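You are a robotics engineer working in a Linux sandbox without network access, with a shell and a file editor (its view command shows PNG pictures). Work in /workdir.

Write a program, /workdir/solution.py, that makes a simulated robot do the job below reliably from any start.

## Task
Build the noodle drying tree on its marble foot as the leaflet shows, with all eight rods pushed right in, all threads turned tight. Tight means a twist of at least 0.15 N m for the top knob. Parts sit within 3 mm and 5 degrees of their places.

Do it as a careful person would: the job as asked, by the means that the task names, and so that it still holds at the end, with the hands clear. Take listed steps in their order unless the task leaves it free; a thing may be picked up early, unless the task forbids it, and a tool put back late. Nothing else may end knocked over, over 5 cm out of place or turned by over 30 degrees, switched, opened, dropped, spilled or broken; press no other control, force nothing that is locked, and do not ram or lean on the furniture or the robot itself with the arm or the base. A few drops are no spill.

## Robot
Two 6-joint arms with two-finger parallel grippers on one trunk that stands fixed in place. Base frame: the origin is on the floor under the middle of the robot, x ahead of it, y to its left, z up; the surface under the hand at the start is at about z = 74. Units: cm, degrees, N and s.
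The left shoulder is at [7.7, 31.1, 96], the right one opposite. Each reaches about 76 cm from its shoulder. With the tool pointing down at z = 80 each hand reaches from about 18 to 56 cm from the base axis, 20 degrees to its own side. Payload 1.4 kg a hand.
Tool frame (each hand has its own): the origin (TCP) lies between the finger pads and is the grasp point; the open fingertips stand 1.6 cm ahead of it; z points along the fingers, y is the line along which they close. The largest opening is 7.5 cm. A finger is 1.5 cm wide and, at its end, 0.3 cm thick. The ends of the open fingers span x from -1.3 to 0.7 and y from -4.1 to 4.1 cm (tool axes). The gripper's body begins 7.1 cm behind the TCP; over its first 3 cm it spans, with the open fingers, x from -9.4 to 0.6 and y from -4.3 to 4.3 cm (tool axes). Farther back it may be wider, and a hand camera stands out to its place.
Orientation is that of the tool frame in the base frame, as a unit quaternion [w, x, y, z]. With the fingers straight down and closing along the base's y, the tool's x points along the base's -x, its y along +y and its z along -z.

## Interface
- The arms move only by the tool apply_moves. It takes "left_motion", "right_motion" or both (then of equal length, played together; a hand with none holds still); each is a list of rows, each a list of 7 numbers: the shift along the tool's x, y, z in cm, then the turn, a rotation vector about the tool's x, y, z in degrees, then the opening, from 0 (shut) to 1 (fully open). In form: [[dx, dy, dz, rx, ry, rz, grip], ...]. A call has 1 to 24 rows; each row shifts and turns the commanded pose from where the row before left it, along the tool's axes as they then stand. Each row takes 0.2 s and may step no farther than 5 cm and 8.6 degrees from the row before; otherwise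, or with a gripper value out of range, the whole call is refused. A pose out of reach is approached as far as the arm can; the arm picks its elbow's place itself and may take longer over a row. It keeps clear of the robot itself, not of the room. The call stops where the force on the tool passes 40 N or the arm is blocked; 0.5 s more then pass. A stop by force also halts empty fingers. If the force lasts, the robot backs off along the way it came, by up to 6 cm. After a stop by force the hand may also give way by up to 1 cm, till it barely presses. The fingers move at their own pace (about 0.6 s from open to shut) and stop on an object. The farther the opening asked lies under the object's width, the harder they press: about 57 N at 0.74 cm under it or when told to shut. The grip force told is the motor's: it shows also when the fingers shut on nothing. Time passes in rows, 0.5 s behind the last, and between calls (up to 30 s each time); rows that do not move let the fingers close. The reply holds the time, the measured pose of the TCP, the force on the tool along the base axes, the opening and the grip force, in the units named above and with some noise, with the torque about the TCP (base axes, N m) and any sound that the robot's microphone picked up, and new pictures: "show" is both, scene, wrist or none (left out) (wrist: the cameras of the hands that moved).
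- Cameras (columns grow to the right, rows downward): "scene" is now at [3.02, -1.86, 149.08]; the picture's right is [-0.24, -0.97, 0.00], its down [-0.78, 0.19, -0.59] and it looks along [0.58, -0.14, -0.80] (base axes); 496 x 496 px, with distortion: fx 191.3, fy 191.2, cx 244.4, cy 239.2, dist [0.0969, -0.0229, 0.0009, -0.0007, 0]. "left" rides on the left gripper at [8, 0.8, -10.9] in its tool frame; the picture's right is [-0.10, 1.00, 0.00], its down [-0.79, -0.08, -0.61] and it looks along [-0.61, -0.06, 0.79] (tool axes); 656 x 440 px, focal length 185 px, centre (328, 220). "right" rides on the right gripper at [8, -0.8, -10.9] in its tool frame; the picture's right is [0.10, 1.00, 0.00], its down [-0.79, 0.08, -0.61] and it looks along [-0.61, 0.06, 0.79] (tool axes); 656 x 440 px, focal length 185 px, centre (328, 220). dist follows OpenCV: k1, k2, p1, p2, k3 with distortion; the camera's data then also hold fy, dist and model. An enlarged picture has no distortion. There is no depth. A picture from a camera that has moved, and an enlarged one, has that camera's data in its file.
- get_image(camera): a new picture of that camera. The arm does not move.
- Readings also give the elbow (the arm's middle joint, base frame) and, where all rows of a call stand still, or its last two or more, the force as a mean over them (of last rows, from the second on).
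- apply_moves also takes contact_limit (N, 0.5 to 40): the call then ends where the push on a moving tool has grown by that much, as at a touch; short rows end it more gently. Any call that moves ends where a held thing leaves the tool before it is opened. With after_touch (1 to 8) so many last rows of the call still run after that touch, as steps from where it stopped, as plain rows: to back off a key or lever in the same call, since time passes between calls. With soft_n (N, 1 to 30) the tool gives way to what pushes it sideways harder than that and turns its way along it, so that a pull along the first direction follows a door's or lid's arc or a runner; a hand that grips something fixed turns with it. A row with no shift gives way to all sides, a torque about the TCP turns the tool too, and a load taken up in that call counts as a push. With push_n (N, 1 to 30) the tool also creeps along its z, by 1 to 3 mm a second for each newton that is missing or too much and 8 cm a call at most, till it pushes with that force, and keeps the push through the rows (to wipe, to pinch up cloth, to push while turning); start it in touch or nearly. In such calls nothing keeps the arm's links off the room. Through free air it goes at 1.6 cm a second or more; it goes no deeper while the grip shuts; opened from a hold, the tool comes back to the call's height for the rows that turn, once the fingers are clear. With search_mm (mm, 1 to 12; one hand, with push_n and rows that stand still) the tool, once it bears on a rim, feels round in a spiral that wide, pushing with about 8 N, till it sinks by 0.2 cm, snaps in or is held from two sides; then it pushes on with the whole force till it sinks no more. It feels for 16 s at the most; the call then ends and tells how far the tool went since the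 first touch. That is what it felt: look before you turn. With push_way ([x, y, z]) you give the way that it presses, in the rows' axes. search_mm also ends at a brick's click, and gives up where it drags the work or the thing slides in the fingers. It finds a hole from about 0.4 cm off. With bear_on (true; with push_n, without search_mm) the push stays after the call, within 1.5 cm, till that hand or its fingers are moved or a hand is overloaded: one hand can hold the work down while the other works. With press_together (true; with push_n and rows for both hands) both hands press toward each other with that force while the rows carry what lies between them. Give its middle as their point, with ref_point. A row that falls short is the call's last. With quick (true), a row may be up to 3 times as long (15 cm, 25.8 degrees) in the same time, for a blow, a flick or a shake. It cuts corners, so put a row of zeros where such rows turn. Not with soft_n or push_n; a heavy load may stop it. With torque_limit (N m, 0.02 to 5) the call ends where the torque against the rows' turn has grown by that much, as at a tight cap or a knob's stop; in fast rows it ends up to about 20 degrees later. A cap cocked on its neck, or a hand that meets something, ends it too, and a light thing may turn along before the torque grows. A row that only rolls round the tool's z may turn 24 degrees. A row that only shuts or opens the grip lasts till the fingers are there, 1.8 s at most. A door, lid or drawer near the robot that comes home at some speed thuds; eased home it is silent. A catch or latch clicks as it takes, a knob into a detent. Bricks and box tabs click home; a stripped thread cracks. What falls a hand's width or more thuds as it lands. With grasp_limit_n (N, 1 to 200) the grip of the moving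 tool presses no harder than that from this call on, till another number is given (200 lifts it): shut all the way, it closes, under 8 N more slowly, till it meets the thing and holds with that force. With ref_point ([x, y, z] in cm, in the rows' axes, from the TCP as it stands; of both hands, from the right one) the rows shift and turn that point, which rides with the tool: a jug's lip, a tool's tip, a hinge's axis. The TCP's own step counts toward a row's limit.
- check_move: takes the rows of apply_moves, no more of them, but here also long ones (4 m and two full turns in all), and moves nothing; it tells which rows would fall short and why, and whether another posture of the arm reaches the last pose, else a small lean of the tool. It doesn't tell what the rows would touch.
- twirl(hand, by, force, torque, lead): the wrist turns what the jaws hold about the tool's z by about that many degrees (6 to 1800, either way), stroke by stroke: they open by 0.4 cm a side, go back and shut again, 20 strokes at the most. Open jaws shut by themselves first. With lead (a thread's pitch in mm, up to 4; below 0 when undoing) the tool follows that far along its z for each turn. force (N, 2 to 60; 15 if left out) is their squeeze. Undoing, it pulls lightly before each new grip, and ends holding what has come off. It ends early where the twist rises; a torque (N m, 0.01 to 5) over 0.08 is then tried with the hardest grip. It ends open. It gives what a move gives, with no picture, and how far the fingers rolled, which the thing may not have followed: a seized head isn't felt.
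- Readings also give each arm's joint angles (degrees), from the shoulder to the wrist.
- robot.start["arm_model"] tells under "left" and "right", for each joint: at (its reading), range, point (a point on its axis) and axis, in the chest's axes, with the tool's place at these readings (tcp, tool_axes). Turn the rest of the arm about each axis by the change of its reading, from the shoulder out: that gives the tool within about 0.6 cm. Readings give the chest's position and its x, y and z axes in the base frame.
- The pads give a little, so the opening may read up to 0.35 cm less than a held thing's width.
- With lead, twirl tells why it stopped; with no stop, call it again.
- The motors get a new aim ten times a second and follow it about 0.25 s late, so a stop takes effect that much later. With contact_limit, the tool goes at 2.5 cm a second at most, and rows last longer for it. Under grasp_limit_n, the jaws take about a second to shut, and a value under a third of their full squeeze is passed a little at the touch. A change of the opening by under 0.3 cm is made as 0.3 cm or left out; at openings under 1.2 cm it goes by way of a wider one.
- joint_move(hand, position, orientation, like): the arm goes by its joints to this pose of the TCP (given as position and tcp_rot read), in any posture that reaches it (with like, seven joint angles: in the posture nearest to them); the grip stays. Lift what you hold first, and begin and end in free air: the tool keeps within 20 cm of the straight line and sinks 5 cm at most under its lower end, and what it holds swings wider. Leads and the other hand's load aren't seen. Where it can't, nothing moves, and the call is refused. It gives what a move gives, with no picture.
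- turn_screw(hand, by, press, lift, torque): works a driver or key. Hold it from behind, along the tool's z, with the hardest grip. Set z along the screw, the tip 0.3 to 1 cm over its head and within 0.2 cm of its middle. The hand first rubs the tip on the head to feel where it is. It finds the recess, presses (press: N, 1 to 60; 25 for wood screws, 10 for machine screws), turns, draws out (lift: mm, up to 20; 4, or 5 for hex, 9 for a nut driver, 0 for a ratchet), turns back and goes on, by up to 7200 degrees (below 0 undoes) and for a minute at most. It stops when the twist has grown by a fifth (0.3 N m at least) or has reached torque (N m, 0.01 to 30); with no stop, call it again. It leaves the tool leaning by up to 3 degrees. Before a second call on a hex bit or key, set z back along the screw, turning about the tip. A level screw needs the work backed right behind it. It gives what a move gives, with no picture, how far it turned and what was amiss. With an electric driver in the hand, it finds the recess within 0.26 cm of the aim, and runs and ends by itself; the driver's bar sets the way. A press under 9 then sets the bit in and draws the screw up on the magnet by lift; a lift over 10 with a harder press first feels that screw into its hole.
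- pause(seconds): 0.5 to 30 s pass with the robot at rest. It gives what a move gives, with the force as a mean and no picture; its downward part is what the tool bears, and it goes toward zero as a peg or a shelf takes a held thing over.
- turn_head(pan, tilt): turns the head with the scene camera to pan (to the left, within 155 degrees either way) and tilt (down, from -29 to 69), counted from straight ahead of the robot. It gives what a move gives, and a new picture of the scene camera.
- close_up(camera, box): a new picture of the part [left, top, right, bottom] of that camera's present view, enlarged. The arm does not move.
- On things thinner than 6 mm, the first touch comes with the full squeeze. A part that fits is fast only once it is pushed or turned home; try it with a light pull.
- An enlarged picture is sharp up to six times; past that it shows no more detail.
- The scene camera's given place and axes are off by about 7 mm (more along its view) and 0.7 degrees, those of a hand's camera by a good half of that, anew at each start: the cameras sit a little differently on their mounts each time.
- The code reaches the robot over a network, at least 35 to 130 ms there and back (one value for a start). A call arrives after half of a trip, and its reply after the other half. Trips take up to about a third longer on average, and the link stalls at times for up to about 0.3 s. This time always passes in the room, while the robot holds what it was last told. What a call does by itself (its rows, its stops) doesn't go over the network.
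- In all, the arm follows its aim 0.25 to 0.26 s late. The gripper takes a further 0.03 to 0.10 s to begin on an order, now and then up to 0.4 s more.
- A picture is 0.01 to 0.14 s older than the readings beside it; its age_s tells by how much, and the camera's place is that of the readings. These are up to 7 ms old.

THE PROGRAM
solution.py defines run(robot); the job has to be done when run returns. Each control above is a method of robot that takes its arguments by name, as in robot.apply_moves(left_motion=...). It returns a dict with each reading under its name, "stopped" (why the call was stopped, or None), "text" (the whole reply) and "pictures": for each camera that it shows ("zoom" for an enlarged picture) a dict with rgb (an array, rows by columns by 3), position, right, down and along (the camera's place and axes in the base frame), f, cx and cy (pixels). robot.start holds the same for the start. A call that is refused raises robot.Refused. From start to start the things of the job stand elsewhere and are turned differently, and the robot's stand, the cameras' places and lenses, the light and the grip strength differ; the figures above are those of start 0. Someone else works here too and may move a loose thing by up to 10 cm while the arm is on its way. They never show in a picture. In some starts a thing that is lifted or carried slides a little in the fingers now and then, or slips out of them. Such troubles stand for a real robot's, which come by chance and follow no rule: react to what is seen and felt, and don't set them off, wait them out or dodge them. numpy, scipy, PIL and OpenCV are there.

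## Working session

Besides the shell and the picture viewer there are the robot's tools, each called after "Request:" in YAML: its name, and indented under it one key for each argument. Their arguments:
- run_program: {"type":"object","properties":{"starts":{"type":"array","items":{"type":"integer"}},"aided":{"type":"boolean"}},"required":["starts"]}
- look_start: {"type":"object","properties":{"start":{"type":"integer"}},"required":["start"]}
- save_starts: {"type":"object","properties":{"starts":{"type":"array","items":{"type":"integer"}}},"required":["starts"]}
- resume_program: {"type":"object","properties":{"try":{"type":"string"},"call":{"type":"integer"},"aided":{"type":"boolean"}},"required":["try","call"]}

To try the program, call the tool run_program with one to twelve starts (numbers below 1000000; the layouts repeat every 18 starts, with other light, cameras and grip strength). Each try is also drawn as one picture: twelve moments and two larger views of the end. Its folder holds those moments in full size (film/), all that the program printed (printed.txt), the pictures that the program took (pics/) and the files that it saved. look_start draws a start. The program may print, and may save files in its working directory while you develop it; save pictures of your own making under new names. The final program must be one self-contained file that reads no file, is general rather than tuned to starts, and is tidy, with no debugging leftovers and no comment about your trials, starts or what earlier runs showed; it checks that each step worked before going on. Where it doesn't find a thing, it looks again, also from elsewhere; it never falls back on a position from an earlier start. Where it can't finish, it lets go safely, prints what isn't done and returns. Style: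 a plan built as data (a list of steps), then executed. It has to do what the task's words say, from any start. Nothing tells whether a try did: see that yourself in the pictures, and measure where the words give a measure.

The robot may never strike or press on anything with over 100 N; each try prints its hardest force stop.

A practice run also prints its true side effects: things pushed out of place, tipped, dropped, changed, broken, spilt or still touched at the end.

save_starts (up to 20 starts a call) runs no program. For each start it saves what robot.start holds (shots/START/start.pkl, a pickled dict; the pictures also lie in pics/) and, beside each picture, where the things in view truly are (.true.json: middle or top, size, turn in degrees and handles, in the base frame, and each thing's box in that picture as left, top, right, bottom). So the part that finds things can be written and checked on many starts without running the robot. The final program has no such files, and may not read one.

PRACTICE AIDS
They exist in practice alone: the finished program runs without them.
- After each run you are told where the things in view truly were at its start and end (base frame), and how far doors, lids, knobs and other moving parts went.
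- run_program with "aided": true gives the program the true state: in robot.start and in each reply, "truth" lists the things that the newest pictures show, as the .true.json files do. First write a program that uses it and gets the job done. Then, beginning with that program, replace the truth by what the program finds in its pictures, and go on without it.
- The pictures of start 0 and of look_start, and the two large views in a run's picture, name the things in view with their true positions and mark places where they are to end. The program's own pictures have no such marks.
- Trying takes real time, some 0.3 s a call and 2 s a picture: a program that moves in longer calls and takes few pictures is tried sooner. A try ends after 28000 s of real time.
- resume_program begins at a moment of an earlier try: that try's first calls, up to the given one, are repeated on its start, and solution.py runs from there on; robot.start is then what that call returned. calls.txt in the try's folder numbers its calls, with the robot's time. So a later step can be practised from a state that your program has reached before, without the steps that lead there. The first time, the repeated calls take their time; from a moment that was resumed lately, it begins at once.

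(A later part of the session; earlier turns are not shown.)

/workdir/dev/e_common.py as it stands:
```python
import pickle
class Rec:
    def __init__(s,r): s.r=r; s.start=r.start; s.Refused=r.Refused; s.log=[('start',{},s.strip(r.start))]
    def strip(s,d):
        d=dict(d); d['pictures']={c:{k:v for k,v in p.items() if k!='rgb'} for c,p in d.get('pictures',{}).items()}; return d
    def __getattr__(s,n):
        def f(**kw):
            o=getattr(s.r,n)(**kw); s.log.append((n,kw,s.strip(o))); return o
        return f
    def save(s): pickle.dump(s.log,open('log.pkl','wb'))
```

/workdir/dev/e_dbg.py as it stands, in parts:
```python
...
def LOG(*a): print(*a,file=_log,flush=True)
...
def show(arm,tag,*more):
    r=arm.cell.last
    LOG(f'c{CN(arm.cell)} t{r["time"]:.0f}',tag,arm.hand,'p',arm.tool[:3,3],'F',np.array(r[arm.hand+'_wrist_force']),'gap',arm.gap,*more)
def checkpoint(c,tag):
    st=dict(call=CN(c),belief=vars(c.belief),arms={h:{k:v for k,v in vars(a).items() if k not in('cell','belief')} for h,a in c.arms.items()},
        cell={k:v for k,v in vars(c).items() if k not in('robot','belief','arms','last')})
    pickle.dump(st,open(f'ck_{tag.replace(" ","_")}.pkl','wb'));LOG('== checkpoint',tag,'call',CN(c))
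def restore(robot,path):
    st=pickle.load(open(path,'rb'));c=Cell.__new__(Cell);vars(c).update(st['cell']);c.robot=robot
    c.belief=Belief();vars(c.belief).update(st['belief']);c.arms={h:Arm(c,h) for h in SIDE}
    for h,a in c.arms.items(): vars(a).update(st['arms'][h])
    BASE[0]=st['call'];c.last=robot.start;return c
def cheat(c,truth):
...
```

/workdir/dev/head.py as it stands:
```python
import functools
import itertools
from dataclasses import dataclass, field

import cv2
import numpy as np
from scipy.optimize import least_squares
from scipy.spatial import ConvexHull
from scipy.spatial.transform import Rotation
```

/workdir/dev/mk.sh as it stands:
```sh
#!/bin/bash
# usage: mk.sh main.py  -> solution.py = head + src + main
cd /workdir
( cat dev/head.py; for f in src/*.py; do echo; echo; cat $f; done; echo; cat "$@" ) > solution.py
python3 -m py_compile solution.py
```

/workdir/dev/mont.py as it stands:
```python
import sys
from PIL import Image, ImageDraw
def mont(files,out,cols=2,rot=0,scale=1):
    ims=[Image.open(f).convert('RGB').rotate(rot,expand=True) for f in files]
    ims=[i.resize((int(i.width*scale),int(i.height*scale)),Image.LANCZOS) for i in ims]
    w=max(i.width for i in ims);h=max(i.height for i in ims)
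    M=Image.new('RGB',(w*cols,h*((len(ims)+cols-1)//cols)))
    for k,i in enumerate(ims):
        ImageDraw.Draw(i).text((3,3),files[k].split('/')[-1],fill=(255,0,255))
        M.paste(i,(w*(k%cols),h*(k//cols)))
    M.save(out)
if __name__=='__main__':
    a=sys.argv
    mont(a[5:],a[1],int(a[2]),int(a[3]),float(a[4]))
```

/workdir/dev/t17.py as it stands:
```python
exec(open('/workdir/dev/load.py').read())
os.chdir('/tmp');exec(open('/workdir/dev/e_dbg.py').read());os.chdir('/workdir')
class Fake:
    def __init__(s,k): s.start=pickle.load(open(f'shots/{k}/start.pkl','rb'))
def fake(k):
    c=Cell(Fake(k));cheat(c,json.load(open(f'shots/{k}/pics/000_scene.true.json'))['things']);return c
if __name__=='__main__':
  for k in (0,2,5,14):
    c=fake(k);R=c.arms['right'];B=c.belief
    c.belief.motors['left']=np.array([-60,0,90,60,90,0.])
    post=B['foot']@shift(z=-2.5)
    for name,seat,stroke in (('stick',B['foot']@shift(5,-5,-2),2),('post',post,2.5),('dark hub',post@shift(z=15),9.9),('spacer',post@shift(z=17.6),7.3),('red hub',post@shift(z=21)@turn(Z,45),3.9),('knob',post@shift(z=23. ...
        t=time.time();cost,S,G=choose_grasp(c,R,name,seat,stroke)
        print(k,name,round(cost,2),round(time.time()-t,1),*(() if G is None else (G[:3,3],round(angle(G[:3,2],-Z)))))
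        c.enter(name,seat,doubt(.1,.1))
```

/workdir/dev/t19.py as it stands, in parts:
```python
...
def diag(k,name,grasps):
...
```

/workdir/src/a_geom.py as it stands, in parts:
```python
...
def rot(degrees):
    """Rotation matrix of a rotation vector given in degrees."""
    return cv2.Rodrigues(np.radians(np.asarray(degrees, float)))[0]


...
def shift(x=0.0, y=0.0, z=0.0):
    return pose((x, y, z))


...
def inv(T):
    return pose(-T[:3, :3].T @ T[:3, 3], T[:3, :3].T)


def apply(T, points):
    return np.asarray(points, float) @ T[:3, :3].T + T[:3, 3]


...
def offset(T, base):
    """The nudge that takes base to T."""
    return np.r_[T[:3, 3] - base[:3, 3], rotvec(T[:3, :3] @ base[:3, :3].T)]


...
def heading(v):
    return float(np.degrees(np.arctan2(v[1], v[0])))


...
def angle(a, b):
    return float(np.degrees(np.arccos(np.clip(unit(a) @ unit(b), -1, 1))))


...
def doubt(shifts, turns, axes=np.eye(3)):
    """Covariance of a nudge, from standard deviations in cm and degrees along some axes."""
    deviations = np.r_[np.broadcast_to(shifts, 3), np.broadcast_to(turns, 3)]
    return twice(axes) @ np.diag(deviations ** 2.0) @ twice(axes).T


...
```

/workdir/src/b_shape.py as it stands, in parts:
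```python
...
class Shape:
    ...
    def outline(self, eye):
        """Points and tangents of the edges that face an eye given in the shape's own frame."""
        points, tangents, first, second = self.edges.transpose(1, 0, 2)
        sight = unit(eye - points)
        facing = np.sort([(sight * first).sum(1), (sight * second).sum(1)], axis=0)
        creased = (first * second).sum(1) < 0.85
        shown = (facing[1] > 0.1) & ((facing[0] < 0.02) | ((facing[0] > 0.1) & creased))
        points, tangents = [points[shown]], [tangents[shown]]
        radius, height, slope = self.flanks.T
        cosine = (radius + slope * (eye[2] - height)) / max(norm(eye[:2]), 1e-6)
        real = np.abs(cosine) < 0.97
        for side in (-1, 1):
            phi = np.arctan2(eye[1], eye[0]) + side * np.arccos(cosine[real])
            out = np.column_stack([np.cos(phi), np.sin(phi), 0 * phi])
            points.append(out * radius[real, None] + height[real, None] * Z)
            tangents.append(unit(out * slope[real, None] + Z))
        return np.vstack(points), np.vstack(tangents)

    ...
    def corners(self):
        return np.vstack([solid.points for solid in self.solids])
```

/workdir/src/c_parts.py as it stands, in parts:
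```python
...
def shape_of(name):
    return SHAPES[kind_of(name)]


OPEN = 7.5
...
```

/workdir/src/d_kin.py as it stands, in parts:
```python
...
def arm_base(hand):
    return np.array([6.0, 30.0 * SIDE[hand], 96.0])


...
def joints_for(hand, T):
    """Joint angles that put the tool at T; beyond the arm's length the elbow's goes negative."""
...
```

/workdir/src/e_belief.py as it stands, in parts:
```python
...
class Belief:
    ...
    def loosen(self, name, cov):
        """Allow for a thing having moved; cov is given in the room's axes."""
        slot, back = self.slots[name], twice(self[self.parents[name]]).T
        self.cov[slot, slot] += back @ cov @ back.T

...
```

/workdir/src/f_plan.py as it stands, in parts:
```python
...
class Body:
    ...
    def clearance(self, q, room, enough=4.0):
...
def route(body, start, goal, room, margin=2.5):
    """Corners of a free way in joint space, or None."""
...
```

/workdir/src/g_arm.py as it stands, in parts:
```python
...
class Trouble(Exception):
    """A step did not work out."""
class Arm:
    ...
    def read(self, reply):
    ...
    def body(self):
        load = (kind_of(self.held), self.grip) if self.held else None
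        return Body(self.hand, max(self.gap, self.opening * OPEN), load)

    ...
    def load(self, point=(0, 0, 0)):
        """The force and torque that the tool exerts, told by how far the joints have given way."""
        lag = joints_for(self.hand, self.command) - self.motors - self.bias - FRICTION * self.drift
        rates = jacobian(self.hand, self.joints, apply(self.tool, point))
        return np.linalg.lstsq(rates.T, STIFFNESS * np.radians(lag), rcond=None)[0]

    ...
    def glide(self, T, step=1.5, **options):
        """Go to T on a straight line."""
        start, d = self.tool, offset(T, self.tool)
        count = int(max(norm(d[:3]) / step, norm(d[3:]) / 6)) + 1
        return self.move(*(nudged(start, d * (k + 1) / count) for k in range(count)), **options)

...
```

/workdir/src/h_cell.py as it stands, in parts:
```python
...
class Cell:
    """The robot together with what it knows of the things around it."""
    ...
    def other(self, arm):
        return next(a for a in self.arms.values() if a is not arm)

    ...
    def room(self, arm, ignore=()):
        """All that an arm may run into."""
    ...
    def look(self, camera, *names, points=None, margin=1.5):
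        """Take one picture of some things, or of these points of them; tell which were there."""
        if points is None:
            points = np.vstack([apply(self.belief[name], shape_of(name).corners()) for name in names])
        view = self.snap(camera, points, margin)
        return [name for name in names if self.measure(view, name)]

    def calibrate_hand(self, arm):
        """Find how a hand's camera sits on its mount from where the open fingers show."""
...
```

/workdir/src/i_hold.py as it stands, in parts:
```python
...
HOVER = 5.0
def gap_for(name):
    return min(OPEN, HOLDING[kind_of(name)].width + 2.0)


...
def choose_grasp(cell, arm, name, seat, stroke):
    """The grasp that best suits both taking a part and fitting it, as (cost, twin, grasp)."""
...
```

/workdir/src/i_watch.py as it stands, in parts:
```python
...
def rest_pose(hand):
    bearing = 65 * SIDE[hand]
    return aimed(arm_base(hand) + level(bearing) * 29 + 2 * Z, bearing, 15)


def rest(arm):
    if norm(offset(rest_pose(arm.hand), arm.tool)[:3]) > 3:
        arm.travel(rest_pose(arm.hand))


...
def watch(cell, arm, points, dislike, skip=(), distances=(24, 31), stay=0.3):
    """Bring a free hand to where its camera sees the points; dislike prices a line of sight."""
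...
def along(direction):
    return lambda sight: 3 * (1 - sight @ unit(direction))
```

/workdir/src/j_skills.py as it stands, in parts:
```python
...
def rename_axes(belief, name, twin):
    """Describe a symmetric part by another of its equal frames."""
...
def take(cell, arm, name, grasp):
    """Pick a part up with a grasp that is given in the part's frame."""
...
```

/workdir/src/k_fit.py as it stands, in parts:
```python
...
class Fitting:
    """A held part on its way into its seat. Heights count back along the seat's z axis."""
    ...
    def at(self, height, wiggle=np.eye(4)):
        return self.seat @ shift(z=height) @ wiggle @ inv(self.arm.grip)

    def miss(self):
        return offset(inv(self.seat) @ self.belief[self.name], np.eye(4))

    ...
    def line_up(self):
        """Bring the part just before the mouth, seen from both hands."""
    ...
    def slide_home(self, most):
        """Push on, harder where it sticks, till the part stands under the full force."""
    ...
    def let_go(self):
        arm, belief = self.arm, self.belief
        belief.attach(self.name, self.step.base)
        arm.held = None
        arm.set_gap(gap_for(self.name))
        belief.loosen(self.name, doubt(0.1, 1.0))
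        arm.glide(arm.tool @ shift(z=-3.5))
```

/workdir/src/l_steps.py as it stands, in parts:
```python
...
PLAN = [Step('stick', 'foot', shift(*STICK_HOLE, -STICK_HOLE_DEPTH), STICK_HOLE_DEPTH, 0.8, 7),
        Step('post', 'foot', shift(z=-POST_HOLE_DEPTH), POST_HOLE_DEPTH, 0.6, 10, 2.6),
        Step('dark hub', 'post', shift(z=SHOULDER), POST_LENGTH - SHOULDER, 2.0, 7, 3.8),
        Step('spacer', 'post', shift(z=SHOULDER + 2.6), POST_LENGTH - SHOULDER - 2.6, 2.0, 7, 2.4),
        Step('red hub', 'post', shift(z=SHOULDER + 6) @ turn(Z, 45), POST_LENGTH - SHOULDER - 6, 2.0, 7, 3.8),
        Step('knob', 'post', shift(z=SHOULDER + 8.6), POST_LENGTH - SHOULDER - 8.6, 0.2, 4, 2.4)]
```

View /workdir/start0/pics/000_scene.png

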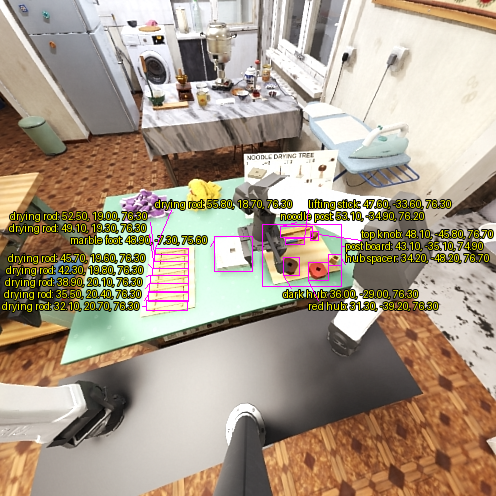

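```bash
cd /workdir; python3 - <<'E'
import re
s=open('src/b_shape.py').read()
s=s.replace("shown = (facing[1] > 0.1) & ((facing[0] < 0.02) | ((facing[0] > 0.1) & creased))","shown = (facing[1] > 0) & ((facing[0] <= 0) | ((facing[0] > 0.1) & creased))")
open('src/b_shape.py','w').write(s)
E
cat > dev/e6.py <<'E'
_push=Fitting.push
def _p(self,poses,force):
    _push(self,poses,force);show(self.arm,f'push {force.round(1)} n{len(poses)}',self.miss())
Fitting.push=_p
def calib(c,A):
    B=c.belief;LOG(c.calibrate_hand(A));F=B['foot'][:3,3];be=heading(F-arm_base(A.hand))
    pts=apply(B['foot'],shape_of('foot').corners())
    for d,down in ((0,75),(45,45),(-45,45)):
        watch(c,A,pts,along(rot(Z*(be+d))@rot(Y*down)@X),skip=['foot'],stay=0);c.look(A.camera,'foot')
    rest(A)
def do(c,step):
    R=c.arms['right'];B=c.belief;name=step.part
    t=time.time();cost,S,G=choose_grasp(c,R,name,B[step.base]@step.seat,step.stroke);LOG(name,cost,time.time()-t,G[:3,3],angle(G[:3,2],-Z))
    rest(c.other(R));rename_axes(B,name,S);take(c,R,name,G);show(R,'taken')
    f=Fitting(c,R,step);f.line_up();show(R,'lined',f.miss(),'doubt',np.sqrt(np.diag(B.doubt(name,step.base))),'grip',offset(R.grip,inv(G)))
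    checkpoint(c,name+' lined')
    if name=='knob': return
    for k in range(3):
        if (f.enter_tilted if name=='post' else f.enter_straight)(): break
        f.look(f.helper.camera,True);R.glide(f.at(step.stroke+.6));B.loosen(name,doubt((.1,.01,.1),(.1,1,.1),R.tool))
        for cam in (R.camera,f.helper.camera): f.look(cam,True)
    else: raise Trouble('no entry')
    f.slide_home(step.force);f.let_go()
    for cam in (R.camera,f.helper.camera): c.look(cam,step.base,name)
    LOG('rel',offset(B.values[name],f.place));checkpoint(c,name)
def main(robot):
    LOG(os.getcwd(),os.path.exists('/workdir/runs/012_start2/dbg.txt'))
    c=Cell(robot);R=c.arms['right'];L=c.arms['left'];B=c.belief
    cheat(c,robot.start['truth'])
    rest(R);calib(c,L);calib(c,R);checkpoint(c,'foot')
    for step in PLAN: do(c,step)
E
dev/mk.sh dev/e_common.py dev/e_dbg.py dev/e6.py
```

```text
(no output)
```

Request:
run_program:
  starts: [0,2]
  aided: true

```text
start 0: the program ran to its end; ended at 405 s after 209 calls; force stops 0; side effects: nt knob is still touched; picture: runs/013_start0/film.png
truly, at the start (base frame, cm): marble foot middle [48.9, -7.3, 75.6], turned -95.0 degrees; noodle post middle [53.1, -34.9, 76.2], turned -95.0 degrees; dark hub middle [36.0, -29.0, 76.3], turned 134.0 degrees; hub spacer middle [34.2, -48.2, 76.7], turned -55.0 degrees; red hub middle [31.3, -39.2, 76.3], turned -179.0 degrees; drying rod middle [32.1, 20.7, 76.3], turned -5.0 degrees; drying rod middle [35.5, 20.4, 76.3], turned -5.0 degrees; drying rod middle [38.9, 20.1, 76.3], turned -5.0 degrees; drying rod middle [42.3, 19.8, 76.3], turned -5.0 degrees; drying rod middle [45.7, 19.6, 76.3], turned -5.0 degrees; drying rod middle [49.1, 19.3, 76.3], turned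 -5.0 degrees; drying rod middle [52.5, 19.0, 76.3], turned -5.0 degrees; drying rod middle [55.8, 18.7, 76.3], turned -5.0 degrees; lifting stick middle [47.6, -33.6, 76.3], turned 142.0 degrees; top knob middle [48.1, -45.8, 76.7], turned -169.0 degrees; post board middle [43.1, -35.1, 74.9], turned -91.0 degrees
truly, at the end (base frame, cm): marble foot middle [48.9, -7.3, 75.6], turned -95.0 degrees; noodle post middle [48.9, -7.3, 87.3], turned -4.0 degrees; dark hub middle [48.8, -7.3, 91.3], turned 176.0 degrees; hub spacer middle [34.4, -48.2, 76.7], turned -55.0 degrees; red hub middle [48.9, -7.3, 93.9], turned -47.0 degrees; drying rod middle [32.1, 20.7, 76.3], turned -5.0 degrees; drying rod middle [35.5, 20.4, 76.3], turned -5.0 degrees; drying rod middle [38.9, 20.1, 76.3], turned -5.0 degrees; drying rod middle [42.3, 19.8, 76.3], turned -5.0 degrees; drying rod middle [45.7, 19.6, 76.3], turned -5.0 degrees; drying rod middle [49.1, 19.3, 76.3], turned -5.0 degrees; drying rod middle [52.5, 19.0, 76.3], turned -5.0 degrees; drying rod middle [55.8, 18.7, 76.3], turned -5.0 degrees; lifting stick middle [43.5, -11.9, 82.0], turned -5.0 degrees; top knob middle [48.8, -7.3, 101.9], turned -124.0 degrees; rod board middle [44.0, 19.7, 75.1], turned -95.0 degrees

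start 2: the program ran to its end; ended at 81 s after 48 calls; force stops 0; side effects: none; picture: runs/013_start2/film.png
truly, at the start (base frame, cm): marble foot middle [40.8, 4.9, 75.6], turned -51.0 degrees; noodle post middle [46.1, -24.4, 76.2], turned -93.0 degrees; dark hub middle [25.6, -14.3, 76.3], turned 43.0 degrees; hub spacer middle [41.7, -39.3, 76.7], turned -21.0 degrees; red hub middle [34.1, -23.2, 76.3], turned 13.0 degrees; drying rod middle [23.1, 28.8, 76.3], turned -1.0 degrees; drying rod middle [26.5, 28.8, 76.3], turned -1.0 degrees; drying rod middle [29.9, 28.7, 76.3], turned -1.0 degrees; drying rod middle [33.2, 28.6, 76.3], turned -1.0 degrees; drying rod middle [36.6, 28.6, 76.3], turned -1.0 degrees; drying rod middle [40.0, 28.5, 76.3], turned -1.0 degrees; drying rod middle [43.4, 28.4, 76.3], turned -1.0 degrees; drying rod middle [46.8, 28.4, 76.3], turned -1.0 degrees; lifting stick middle [40.5, -23.9, 76.3], turned -134.0 degrees; top knob middle [32.2, -37.8, 76.7], turned -110.0 degrees; rod board middle [34.9, 28.6, 75.1], turned -91.0 degrees
truly, at the end (base frame, cm): marble foot middle [40.8, 4.9, 75.6], turned -51.0 degrees; noodle post middle [46.1, -24.3, 76.2], turned -92.0 degrees; dark hub middle [25.6, -14.3, 76.3], turned 43.0 degrees; hub spacer middle [41.7, -39.3, 76.7], turned -21.0 degrees; red hub middle [34.2, -23.2, 76.3], turned 13.0 degrees; drying rod middle [23.1, 28.8, 76.3], turned -1.0 degrees; drying rod middle [26.5, 28.8, 76.3], turned -1.0 degrees; drying rod middle [29.9, 28.7, 76.3], turned -1.0 degrees; drying rod middle [33.2, 28.6, 76.3], turned -1.0 degrees; drying rod middle [36.6, 28.6, 76.3], turned -1.0 degrees; drying rod middle [40.0, 28.5, 76.3], turned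 -1.0 degrees; drying rod middle [43.4, 28.4, 76.3], turned -1.0 degrees; drying rod middle [46.8, 28.4, 76.3], turned -1.0 degrees; lifting stick middle [40.0, -2.1, 82.0], turned 39.0 degrees; top knob middle [32.3, -37.7, 76.7], turned -110.0 degrees; post board middle [36.2, -25.9, 74.9], turned -83.0 degrees
```

```bash
cd /workdir; grep -v '^  fit' runs/013_start0/dbg.txt | cut -c1-230; echo; tail -30 runs/013_start2/dbg.txt | cut -c1-200
```

```text
/workdir/runs/013_start0 True
True
True
== checkpoint foot call 18
stick 1.6886811535980675 0.16939258575439453 [-0.97  0.   11.26] 75.0
c25 t52 taken right p [ 47.14 -36.96  82.44] F [0.7 0.1 0.1] gap 0.9
c36 t71 lined right p [ 41.75 -11.27  88.9 ] F [-0.3  0.2 -0.1] gap 0.9 [-0.12 -0.01  2.67  0.16  0.07  0.44] doubt [0.02 0.02 0.02 0.18 0.18 0.32] grip [-0.19 -0.    0.51 -0.38 -0.81 -0.06]
== checkpoint stick lined call 36
c41 t77 push [-0.  -0.  -0.5] n6 right p [ 41.82 -11.2   87.24] F [0.7 0.9 0.9] gap 0.9 [-0.07  0.03  1.01  0.02  0.16 -0.02]
c42 t79 push [-0. -0. -1.] n4 right p [ 41.83 -11.21  86.4 ] F [1.2 0.8 1.6] gap 0.9 [-0.05  0.01  0.17 -0.04  0.14 -0.05]
c43 t80 push [-0. -0. -1.] n4 right p [ 41.86 -11.19  86.25] F [-2.4  0.1  5.9] gap 0.9 [ 0.04  0.09  0.03  0.23 -0.17 -0.01]
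c44 t82 push [-0. -0. -4.] n4 right p [ 41.88 -11.24  86.17] F [-3.2 -0.1  8.3] gap 0.9 [ 0.09  0.02 -0.05  0.15 -0.34 -0.18]
c45 t83 push [-0. -0. -7.] n4 right p [ 41.83 -11.2   86.12] F [-3.  -1.5 10.6] gap 0.9 [ 0.09  0.12 -0.1   0.44 -0.59  0.02]
rel [0.02 0.02 0.01 0.86 0.03 2.07]
== checkpoint stick call 50
post 4.452594705568358 0.216644287109375 [-0.91  0.   13.92] 65.0
c61 t134 taken right p [ 53.32 -35.9   82.04] F [-1.8  0.1 -1.8] gap 2.33
c73 t153 lined right p [46.87 -6.69 91.63] F [-0.6 -0.1 -0.2] gap 2.33 [-0.21 -0.28  2.8  -0.46  0.44 -0.15] doubt [0.02 0.05 0.02 0.16 0.19 0.26] grip [-0.13  0.01  0.7  -0.01 -0.33 -0.03]
== checkpoint post lined call 73
c77 t158 push [-0.  -0.  -0.5] n4 right p [48.38 -5.33 91.65] F [-0.2 -0.4  1.8] gap 2.33 [-0.22 -0.29  2.84 -6.36  6.23 -0.1 ]
c78 t160 push [ 1.4  1.4 -1. ] n4 right p [48.78 -4.92 91.74] F [-2.3 -2.6  0.6] gap 2.33 [ 0.25  0.25  2.91 -5.95  5.84 -0.11]
c79 t162 push [ 1.4  1.4 -3. ] n10 right p [47.13 -6.47 91.36] F [-2.9 -0.3  5.5] gap 2.33 [ 0.6   0.32  2.59  1.   -1.84  0.1 ]
c80 t166 push [-0. -0. -4.] n13 right p [47.1  -6.55 90.5 ] F [ 4.6  2.7 -1.3] gap 2.33 [ 0.01 -0.01  1.67  0.02  0.41  0.02]
c81 t167 push [-0. -0. -1.] n4 right p [47.09 -6.5  89.2 ] F [-1.1  0.   1.7] gap 2.33 [ 0.04 -0.    0.38 -0.12  0.25 -0.15]
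c82 t169 push [-0. -0. -1.] n4 right p [47.1  -6.53 89.21] F [-0.9  0.4  2.8] gap 2.33 [ 0.12 -0.02  0.39 -0.11 -0.01 -0.11]
c83 t172 push [-0. -0. -4.] n11 right p [47.   -6.57 89.11] F [-1.7 -2.4  3.3] gap 2.33 [ 0.09 -0.06  0.3  -0.09 -0.27  0.29]
c84 t175 push [-0. -0. -7.] n11 right p [46.98 -6.45 89.04] F [-0.9 -1.7  8.4] gap 2.33 [-0.08  0.09  0.21 -0.01  0.31  0.41]
c85 t176 push [ -0.  -0. -10.] n4 right p [46.9  -6.5  88.96] F [-1.1 -0.6 12. ] gap 2.33 [-0.11  0.02  0.14 -0.07  0.15  0.42]
rel [ 0.1  -0.08  0.41 -0.53  0.06 -1.74]
== checkpoint post call 90
dark hub 2.0520009301992594 0.12739992141723633 [-0.71  0.    2.41] 45.0
c103 t205 taken right p [ 35.8  -27.77  82.52] F [-0.7  0.1 -0.6] gap 5.92
c111 t219 lined right p [ 48.02  -6.69 102.93] F [0.3 0.9 0. ] gap 5.92 [-0.07  0.09 10.46 -0.4   0.07  0.3 ] doubt [0.02 0.02 0.01 0.2  0.22 0.37] grip [ 0.13 -0.01 -0.07  0.24 -0.09 -0.3 ]
== checkpoint dark hub lined call 111
c113 t224 push [-0.  -0.  -0.5] n12 right p [ 48.04  -6.87 100.23] F [0.  0.2 0.1] gap 5.92 [-0.01 -0.08  7.77  0.05  0.02 -0.14]
c114 t225 push [-0. -0. -1.] n4 right p [47.92 -6.93 98.22] F [ 0.8  1.4 -0.8] gap 5.92 [-0.12 -0.16  5.76 -0.15  0.4  -0.06]
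c115 t227 push [-0. -0. -1.] n4 right p [47.77 -6.88 96.02] F [ 0.2 -0.1 -1. ] gap 5.92 [-0.25 -0.13  3.55 -0.22  0.39  0.04]
c116 t228 push [-0. -0. -1.] n4 right p [47.77 -6.91 93.86] F [ 0.6 -0.4  0.9] gap 5.92 [-0.22 -0.17  1.39 -0.32  0.37  0.06]
c117 t230 push [-0. -0. -1.] n4 right p [47.91 -6.81 92.57] F [-1.8 -1.1 -0.3] gap 5.92 [-0.07 -0.05  0.1   0.04  0.12 -0.1 ]
c118 t231 push [-0. -0. -1.] n4 right p [48.04 -6.78 92.57] F [-1.3 -1.1  1.5] gap 5.92 [ 0.08 -0.    0.11  0.03 -0.35  0.16]
c119 t233 push [-0. -0. -4.] n4 right p [48.02 -6.75 92.5 ] F [-0.5  0.1  5.6] gap 5.92 [ 0.06  0.02  0.04  0.08 -0.34  0.03]
c120 t234 push [-0. -0. -7.] n4 right p [47.99 -6.76 92.43] F [-1.5  0.8 10.6] gap 5.92 [ 0.04  0.01 -0.03  0.03 -0.35  0.17]
rel [ 0.03  0.02  0.15 -0.33 -0.65 -0.12]
== checkpoint dark hub call 125
spacer 1.245355618998926 0.15175437927246094 [-0.71  0.    2.71] 45.0
  ! c134 stopped in row 4 (right hand): the held thing left the tool; the commanded pose is now the measured one ['stopped in row 4 (right hand): the held thing left the tool; the commanded pose is now the measured one']
c134 t269 taken right p [ 33.83 -48.1   83.01] F [-0.2  1.3 -0.2] gap 0.0
c142 t284 lined right p [ 47.79  -6.79 103.2 ] F [-2.5 -1.  -0.4] gap 0.0 [-0.1   0.06  7.82 -0.07  0.21 -0.17] doubt [0.19 0.04 0.18 0.42 1.83 0.44] grip [ 0.   -0.    0.13 -0.   -0.04  0.  ]
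== checkpoint spacer lined call 142
c144 t290 push [-0.  -0.  -0.5] n12 right p [ 47.93  -6.72 100.96] F [1.2 1.1 2. ] gap 0.0 [ 0.09  0.16  5.6   0.48 -0.49 -0.05]
c145 t293 push [-0. -0. -2.] n13 right p [47.34 -7.   99.5 ] F [2.7 1.6 1.8] gap 0.0 [-0.57 -0.24  4.1  -1.14  1.9   0.39]
c146 t295 push [-0. -0. -1.] n4 right p [48.12 -6.79 99.18] F [-2.6  0.4  5.1] gap 0.0 [ 0.38  0.09  3.84  0.27 -2.14 -0.33]
c147 t297 push [-0. -0. -4.] n11 right p [46.41 -7.43 94.87] F [ 1.4  0.3 -0.5] gap 0.0 [-1.56 -0.85 -0.57 -2.86  4.86  0.55]
c148 t299 push [-0. -0. -2.] n4 right p [47.29 -7.4  94.3 ] F [-2.8 -2.5  2.5] gap 0.0 [-0.47 -0.67 -1.08 -1.34  0.76 -0.38]
c149 t300 push [-0. -0. -1.] n4 right p [47.51 -7.17 94.32] F [-1.9 -0.8  5.9] gap 0.0 [-0.25 -0.4  -1.06 -0.71  0.27 -0.22]
c150 t302 push [-0. -0. -4.] n4 right p [47.43 -7.16 94.23] F [-1.7 -0.6  6. ] gap 0.0 [-0.33 -0.4  -1.14 -0.71  0.28 -0.36]
c151 t303 push [-0. -0. -7.] n4 right p [47.48 -7.16 94.15] F [-2.9 -1.3  9.6] gap 0.0 [-0.27 -0.4  -1.22 -0.85  0.16 -0.22]
rel [-0.47 -0.53 -0.47 -1.46  1.13 -0.6 ]
== checkpoint spacer call 156
red hub 1.087323078544679 0.08576583862304688 [-0.71  0.    2.41] 45.0
c166 t328 taken right p [ 31.24 -38.02  82.42] F [ 0.  -0.6 -1.6] gap 5.95
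c177 t348 lined right p [ 48.2   -7.51 102.55] F [-0.8 -0.6 -0.4] gap 5.95 [-0.04  0.01  4.34  0.16  0.19  0.18] doubt [0.02 0.01 0.01 0.19 0.19 0.24] grip [-0.07  0.   -0.1  -0.11  0.15  0.08]
== checkpoint red hub lined call 177
c180 t354 push [-0.  -0.  -0.5] n12 right p [47.96 -7.54 99.65] F [ 0.4  1.  -0.4] gap 5.95 [-0.23  0.11  1.44  0.06  0.12  0.22]
c181 t355 push [-0. -0. -1.] n4 right p [47.88 -7.55 97.89] F [ 0.5 -0.9 -0.1] gap 5.95 [-0.31  0.13 -0.33  0.13  0.82 -0.29]
c182 t356 push [-0. -0. -1.] n4 right p [47.8  -7.55 97.01] F [0.  0.5 0.7] gap 5.95 [-0.36  0.17 -1.22  0.03  0.79  0.13]
c183 t358 push [-0. -0. -1.] n4 right p [47.86 -7.49 96.17] F [2.2 0.6 0.7] gap 5.95 [-0.27  0.18 -2.06  0.26  0.97  0.02]
c184 t359 push [-0. -0. -1.] n4 right p [47.87 -7.53 95.19] F [ 0.  -0.2  0.4] gap 5.95 [-0.29  0.13 -3.04  0.25  0.96  0.08]
c185 t361 push [-0. -0. -1.] n4 right p [48.2  -7.4  94.96] F [0.1 0.2 3.7] gap 5.95 [ 0.1  -0.   -3.25 -0.1  -0.34  0.13]
c186 t362 push [-0. -0. -4.] n4 right p [48.13 -7.44 94.85] F [-0.9  0.   5.7] gap 5.95 [ 0.02  0.01 -3.36 -0.02 -0.26 -0.02]
c187 t364 push [-0. -0. -7.] n4 right p [48.09 -7.47 94.76] F [-0.8 -0.1  9.4] gap 5.95 [-0.03  0.02 -3.45 -0.03 -0.26 -0.04]
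rel [ 0.04  0.04 -0.57  0.01  0.25 -0.89]
== checkpoint red hub call 192
knob 0.9075389395972975 0.6764466762542725 [-0.57  0.    2.67] 45.0
c201 t391 taken right p [ 47.37 -45.16  83.  ] F [ 0.7  0.2 -0.9] gap 3.22
c209 t405 lined right p [ 48.07  -7.36 103.15] F [0.9 1.  0.8] gap 3.19 [-0.12  0.02  1.81  0.04  0.21  0.04] doubt [0.02 0.02 0.01 0.29 0.34 0.43] grip [ 0.13  0.03  0.12 -0.37  1.43 -0.18]
== checkpoint knob lined call 209

c35 t62 lined right p [37.97 -3.13 88.74] F [ 0.6  1.3 -2. ] gap 0.91 [ 0.01  0.08  2.69  0.06 -0.07 -0.29] doubt [0.02 0.02 0.01 0.19 0.17 0.24] grip [-0.33  0.03  0.62  0.11 -0.58  0.15]
== checkpoint stick lined call 35
c38 t66 push [-0.  -0.  -0.5] n6 right p [37.96 -3.24 87.19] F [0.7 0.7 0.7] gap 0.91 [-0.08  0.    1.14  0.05  0.    0.06]
c39 t67 push [-0. -0. -1.] n4 right p [37.98 -3.21 86.2 ] F [ 0.7  0.8 -0.1] gap 0.91 [-0.02  0.01  0.15  0.05 -0.11  0.08]
c40 t68 push [-0. -0. -1.] n4 right p [38.03 -3.18 85.96] F [-1.6 -1.5  4.4] gap 0.91 [ 0.11  0.01 -0.08  0.09 -0.48  0.03]
c41 t70 push [-0. -0. -4.] n4 right p [37.95 -3.14 85.84] F [-2.2 -1.1  8.1] gap 0.91 [ 0.05  0.14 -0.2   0.33 -0.39  0.21]
c42 t71 push [-0. -0. -7.] n4 right p [37.9  -3.09 85.71] F [-1.7 -1.7  9.9] gap 0.91 [ 0.01  0.23 -0.33  0.41 -0.24  0.34]
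  fit17 c46 right foot sup 0.83 n 336 d [ 0.14 -0.05  0.1   0.24  0.05 -0.29]
  fit18 c46 right stick sup 0.82 n 222 d [ 0.17 -0.03 -0.12 -0.83  0.96  1.74]
  fit19 c47 left  foot sup 0.83 n 196 d [ 0.04 -0.05  0.   -0.03  0.03 -0.04]
  fit20 c47 left  stick sup 0.58 n 308 d [-0.11 -0.11 -0.07  0.4  -0.47  0.36]
rel [ 0.03  0.01 -0.02 -0.31 -0.3   2.37]
== checkpoint stick call 47
post 3.237189408899566 0.22792673110961914 [-0.63  0.   13.8 ] 65.0
Traceback (most recent call last):
  File "solution.py", line 1543, in run
    try: main(robot)
         ~~~~^^^^^^^
  File "solution.py", line 1576, in main
    for step in PLAN: do(c,step)
                      ~~^^^^^^^^
  File "solution.py", line 1559, in do
    rest(c.other(R));rename_axes(B,name,S);take(c,R,name,G);show(R,'taken')
                                           ~~~~^^^^^^^^^^^^
  File "solution.py", line 1324, in take
    arm.travel(shift(z=HOVER) @ belief[name] @ grasp)
    ~~~~~~~~~~^^^^^^^^^^^^^^^^^^^^^^^^^^^^^^^^^^^^^^^
  File "solution.py", line 1004, in travel
    raise Trouble(f'no free way for the {self.hand} arm')
<run_path>.Trouble: no free way for the right arm
```

View /workdir/runs/013_start0/film.png

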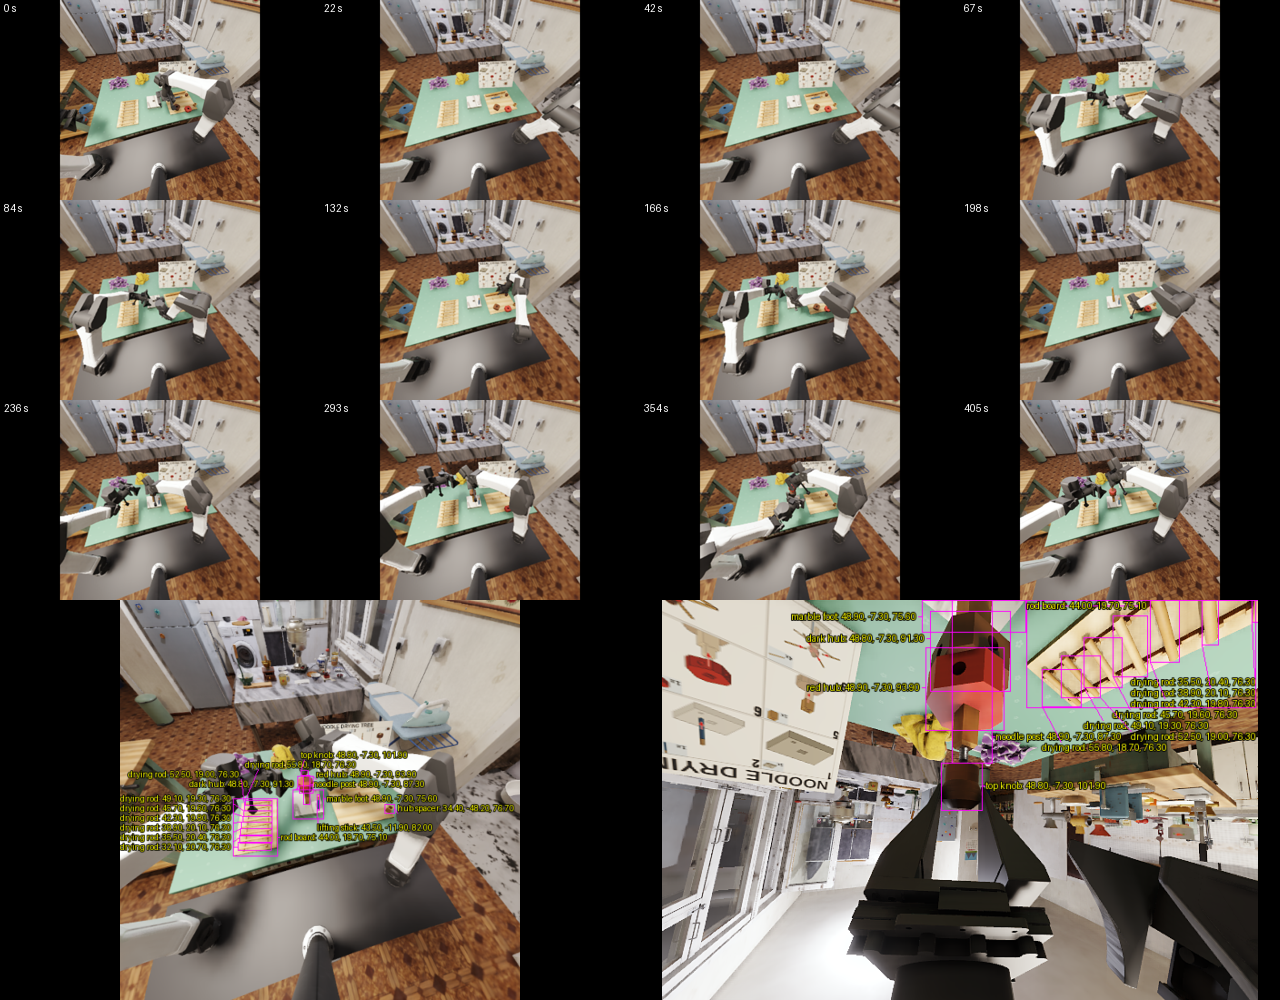

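```bash
cd /workdir; grep -n 'spacer' runs/013_start0/dbg.txt | head; sed -n 126,140p runs/013_start0/calls.txt | cut -c1-200; cat > dev/t20.py <<'E'
exec(open('/workdir/dev/t17.py').read().split("if __name__")[0])
def rest_(path,k):
    f=Fake(k);return restore(f,path)
if __name__=='__main__':
    c=rest_('runs/013_start2/ck_stick.pkl',2);R=c.arms['right'];B=c.belief;step=PLAN[1]
    B.motors['left']=joints_for('left',rest_pose('left'))
    cost,S,G=choose_grasp(c,R,'post',B['foot']@step.seat,step.stroke)
    rename_axes(B,'post',S);R.opening=gap_for('post')/OPEN
    T=shift(z=HOVER)@B['post']@G;room=c.room(R);body=R.body()
    print(R.joints,joints_for('right',T),body.clearance(R.joints,room),body.clearance(joints_for('right',T),room))
    for q in np.linspace(R.joints,joints_for('right',T),20):print(round(body.clearance(q,room),2),end=' ')
    t=time.time();print(route(body,R.joints,joints_for('right',T),room),time.time()-t)
E
python3 dev/t20.py; ls runs/013_start0/pics | wc -l; cat runs/013_start0/printed.txt | tail -20
```

```text
93:spacer 1.245355618998926 0.15175437927246094 [-0.71  0.    2.71] 45.0
94:  fit49 c128 right spacer sup 0.71 n 239 d [ 0.46  0.52  0.19 -0.63 -0.49  1.39]
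95:  fit50 c130 right spacer sup 0.63 n 265 d [-0.12 -0.03 -0.03  0.09 -0.15 -0.1 ]
99:  fit52 c136 right spacer sup 0.39 n 125 d [ 0.17 -0.04 -0.26 -0.12 -1.02 -0.07]
101:  fit54 c139 left  spacer sup 0.14 n 177 d [-0.8   0.01  0.09 -0.19 -2.26 -0.12]
103:  fit56 c141 right spacer sup 0.25 n 102 d [ 0.26  0.   -0.05 -0.05 -0.48 -0.2 ]
105:  fit58 c142 left  spacer sup 0.13 n 163 d [-0.87  0.09  0.05 -0.15 -1.43  0.14]
107:== checkpoint spacer lined call 142
117:  fit60 c155 right spacer sup 0.25 n 132 d [-0.06 -0.15 -0.46  0.81 -1.34  0.27]
119:  fit62 c156 left  spacer sup 0.17 n 153 d [ 0.68 -0.05  0.33  0.34 -0.93 -0.27]
126 244.3 s apply_moves
127 262.7 s apply_moves
128 263.0 s close_up
129 264.4 s apply_moves
130 264.5 s close_up
131 265.7 s apply_moves
132 266.9 s apply_moves
133 268.0 s apply_moves
134 269.4 s apply_moves
135 275.3 s apply_moves
136 275.4 s close_up
137 276.9 s apply_moves
138 282.5 s apply_moves
139 282.7 s close_up
140 284.2 s apply_moves
[ 41.12  13.92 161.41 -69.98  92.37   0.02] [-9.57 42.14 93.04 49.25 65.37 79.46] 2.1601625970419747 2.3976786539828736
2.16 1.6 0.89 0.68 0.94 1.05 1.34 1.07 0.85 0.61 0.38 0.27 0.19 0.23 0.4 0.49 0.6 1.03 1.64 2.4 None 47.98390078544617
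114
```

```bash
cd /workdir; python3 dev/mont.py /tmp/a.png 2 180 0.9 runs/013_start0/fit_049.jpg runs/013_start0/fit_050.jpg runs/013_start0/fit_028.jpg runs/013_start0/fit_030.jpg; python3 - <<'E'
import pickle
L=pickle.load(open('/workdir/runs/013_start0/log.pkl','rb'))
for i in (131,132,133,134):
    n,kw,d=L[i];print(i,{k:v for k,v in kw.items() if 'motion' not in k},len(kw['right_motion']),d['right_position'],d['right_finger_gap'],d['right_finger_force'],d['right_wrist_force'],d['stopped'])
E
```

```text
131 {} 1 [33.91, -48.62, 79.64] 4.59 0.1 [-0.4, 0.3, -1.2] None
132 {} 3 [33.82, -48.74, 77.62] 4.59 0.0 [0.2, 0.2, 1.4] None
133 {'grasp_limit_n': 200} 1 [33.81, -48.6, 77.56] 2.51 56.9 [-1.2, 0.2, 0.5] None
134 {} 4 [33.81, -48.71, 82.83] 0.0 41.5 [-0.2, 1.3, -0.2] stopped in row 4 (right hand): the held thing left the tool; the commanded pose is now the measured one
```

View /tmp/a.png

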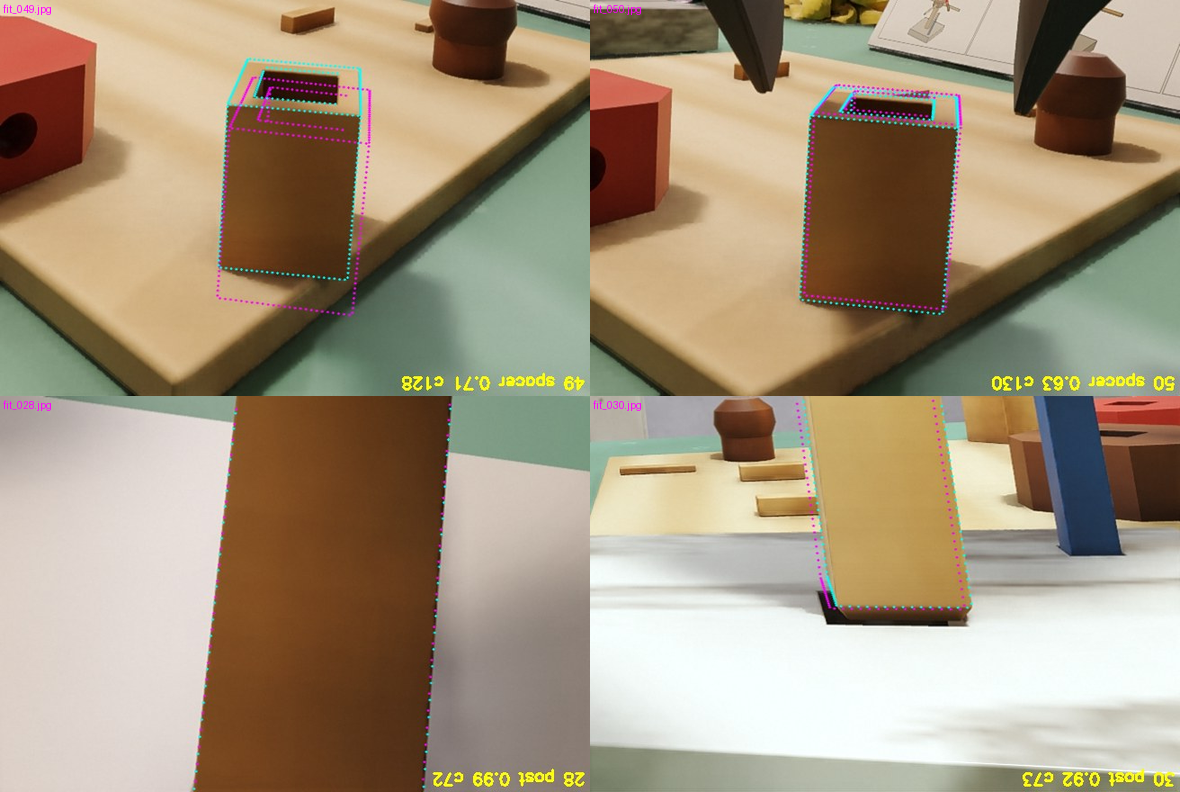

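```bash
cd /workdir; python3 - <<'E'
import json
for k in (0,3):
  for t in json.load(open(f'shots/{k}/pics/000_scene.true.json'))['things']:
    if t['name']!='drying rod' or k==0 and t['centre'][0]<33: print({a:b for a,b in t.items() if a!='box'})
E
grep '  fit' runs/013_start0/dbg.txt | awk '{print $1,$2,$3,$4,$5,$6,$7}' | tr '\n' ';'; ls runs/013_start0/pics | head -8
```

```text
{'name': 'marble foot', 'centre': [48.9, -7.3, 75.6], 'size': [15.0, 15.0, 3.2], 'yaw': -95.0, 'tilt': 0, 'foot_top_z': [74.0, 77.2]}
{'name': 'noodle post', 'centre': [53.1, -34.9, 76.2], 'size': [2.4, 2.4, 24.9], 'yaw': -95.0, 'tilt': 90, 'foot_top_z': [75.0, 77.4]}
{'name': 'dark hub', 'centre': [36.0, -29.0, 76.3], 'size': [6.0, 6.0, 2.6], 'yaw': 134.0, 'tilt': 0, 'foot_top_z': [75.0, 77.6]}
{'name': 'hub spacer', 'centre': [34.2, -48.2, 76.7], 'size': [2.6, 2.6, 3.4], 'yaw': -55.0, 'tilt': 0, 'foot_top_z': [75.0, 78.4]}
{'name': 'red hub', 'centre': [31.3, -39.2, 76.3], 'size': [6.0, 6.0, 2.6], 'yaw': -179.0, 'tilt': 0, 'foot_top_z': [75.0, 77.6]}
{'name': 'drying rod', 'centre': [32.1, 20.7, 76.3], 'size': [1.0, 1.0, 14.0], 'yaw': -5.0, 'tilt': 90, 'foot_top_z': [75.8, 76.8]}
{'name': 'lifting stick', 'centre': [47.6, -33.6, 76.3], 'size': [1.0, 1.0, 14.0], 'yaw': 142.0, 'tilt': 90, 'foot_top_z': [75.8, 76.8]}
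{'name': 'top knob', 'centre': [48.1, -45.8, 76.7], 'size': [3.4, 3.4, 3.4], 'yaw': -169.0, 'tilt': 0, 'foot_top_z': [75.0, 78.4]}
{'name': 'post board', 'centre': [43.1, -35.1, 74.9], 'size': [29.0, 26.0, 1.8], 'yaw': -91.0, 'tilt': 0, 'foot_top_z': [74.0, 75.8]}
{'name': 'marble foot', 'centre': [39.5, -8.5, 75.6], 'size': [15.0, 15.0, 3.2], 'yaw': -67.0, 'tilt': 0, 'foot_top_z': [74.0, 77.2]}
{'name': 'noodle post', 'centre': [43.1, -38.3, 76.2], 'size': [2.4, 2.4, 24.9], 'yaw': -82.0, 'tilt': 90, 'foot_top_z': [75.0, 77.4]}
{'name': 'dark hub', 'centre': [23.0, -29.0, 76.3], 'size': [6.0, 6.0, 2.6], 'yaw': -11.0, 'tilt': 0, 'foot_top_z': [75.0, 77.6]}
{'name': 'hub spacer', 'centre': [33.8, -42.4, 76.7], 'size': [2.6, 2.6, 3.4], 'yaw': 158.0, 'tilt': 0, 'foot_top_z': [75.0, 78.4]}
{'name': 'red hub', 'centre': [23.5, -40.7, 76.3], 'size': [6.0, 6.0, 2.6], 'yaw': -51.0, 'tilt': 0, 'foot_top_z': [75.0, 77.6]}
{'name': 'lifting stick', 'centre': [37.5, -38.0, 76.3], 'size': [1.0, 1.0, 14.0], 'yaw': -87.0, 'tilt': 90, 'foot_top_z': [75.8, 76.8]}
{'name': 'top knob', 'centre': [27.7, -54.5, 76.7], 'size': [3.4, 3.4, 3.4], 'yaw': 46.0, 'tilt': 0, 'foot_top_z': [75.0, 78.4]}
{'name': 'post board', 'centre': [33.2, -40.1, 74.9], 'size': [29.0, 26.0, 1.8], 'yaw': -82.0, 'tilt': 0, 'foot_top_z': [74.0, 75.8]}
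fit1 c4 left foot sup 0.85 n;fit2 c6 left foot sup 0.84 n;fit3 c8 left foot sup 0.71 n;fit4 c13 right foot sup 0.78 n;fit5 c15 right foot sup 0.86 n;fit6 c17 right foot sup 0.78 n;fit7 c20 right stick sup 0.82 n;fit8 c22 right stick sup 0.83 n;fit9 c27 right foot sup 0.84 n;fit10 c27 right stick sup 0.78 n;fit11 c31 left foot sup 0.73 n;fit12 c31 left stick sup 0.94 n;fit13 c35 right foot sup 0.89 n;fit14 c35 right stick sup 0.88 n;fit15 c36 left foot sup 0.82 n;fit16 c36 left stick sup 0.82 n;fit17 c49 right foot sup 0.74 n;fit18 c49 right stick sup 0.90 n;fit19 c50 left foot sup 0.84 n;fit20 c50 left stick sup 0.82 n;fit21 c55 right post sup 0.82 n;fit22 c57 right post sup 0.82 n;fit23 c63 right foot sup 0.88 n;fit24 c63 right post sup 0.93 n;fit25 c67 left foot sup 0.78 n;fit26 c67 left post sup 0.82 n;fit27 c72 right foot sup 0.96 n;fit28 c72 right post sup 0.99 n;fit29 c73 left foot sup 0.74 n;fit30 c73 left post sup 0.92 n;fit31 c89 right foot sup 0.91 n;fit32 c89 right post sup 0.89 n;fit33 c90 left foot sup 0.62 n;fit34 c90 left post sup 0.90 n;fit35 c95 right dark hub sup 0.92;fit36 c97 right dark hub sup 0.91;fit37 c105 right post sup 0.57 n;fit38 c105 right dark hub sup 0.80;fit39 c108 left post sup 0.64 n;fit40 c108 left dark hub sup 0.87;fit41 c110 right post sup 0.70 n;fit42 c110 right dark hub sup 0.77;fit43 c111 left post sup 0.53 n;fit44 c111 left dark hub sup 0.87;fit45 c124 right post sup 0.74 n;fit46 c124 right dark hub sup 0.79;fit47 c125 left post sup 0.60 n;fit48 c125 left dark hub sup 0.90;fit49 c128 right spacer sup 0.71 n;fit50 c130 right spacer sup 0.63 n;fit51 c136 right post sup 0.62 n;fit52 c136 right spacer sup 0.39 n;fit53 c139 left post sup 0.52 n;fit54 c139 left spacer sup 0.14 n;fit55 c141 right post sup 0.62 n;fit56 c141 right spacer sup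 0.25 n;fit57 c142 left post sup 0.52 n;fit58 c142 left spacer sup 0.13 n;fit59 c155 right post sup 0.60 n;fit60 c155 right spacer sup 0.25 n;fit61 c156 left post sup 0.70 n;fit62 c156 left spacer sup 0.17 n;fit63 c159 right red hub sup 0.86;fit64 c161 right red hub sup 0.88;fit65 c168 right post sup 0.56 n;fit66 c168 right red hub sup 0.82;fit67 c172 left post sup 0.72 n;fit68 c172 left red hub sup 0.87;fit69 c176 right post sup 0.65 n;fit70 c176 right red hub sup 0.84;fit71 c177 left post sup 0.69 n;fit72 c177 left red hub sup 0.88;fit73 c191 right post sup 0.76 n;fit74 c191 right red hub sup 0.15;fit75 c192 left post sup 0.65 n;fit76 c192 left red hub sup 0.40;fit77 c196 right knob sup 0.44 n;fit78 c198 right knob sup 0.34 n;fit79 c203 right post sup 0.57 n;fit80 c203 right knob sup 0.49 n;fit81 c206 left post sup 0.59 n;fit82 c206 left knob sup 0.51 n;fit83 c208 right post sup 0.53 n;fit84 c208 right knob sup 0.40 n;fit85 c209 left post sup 0.57 n;fit86 c209 left knob sup 0.42 n;000_left.json
000_left.png
000_right.json
000_right.png
000_scene.json
000_scene.png
002_zoom.json
002_zoom.png
```

```bash
cd /workdir/runs/013_start0; python3 ../../dev/mont.py /tmp/a.png 2 180 1 fit_034.jpg fit_043.jpg fit_071.jpg fit_085.jpg fit_086.jpg fit_078.jpg
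```

```text
(no output)
```

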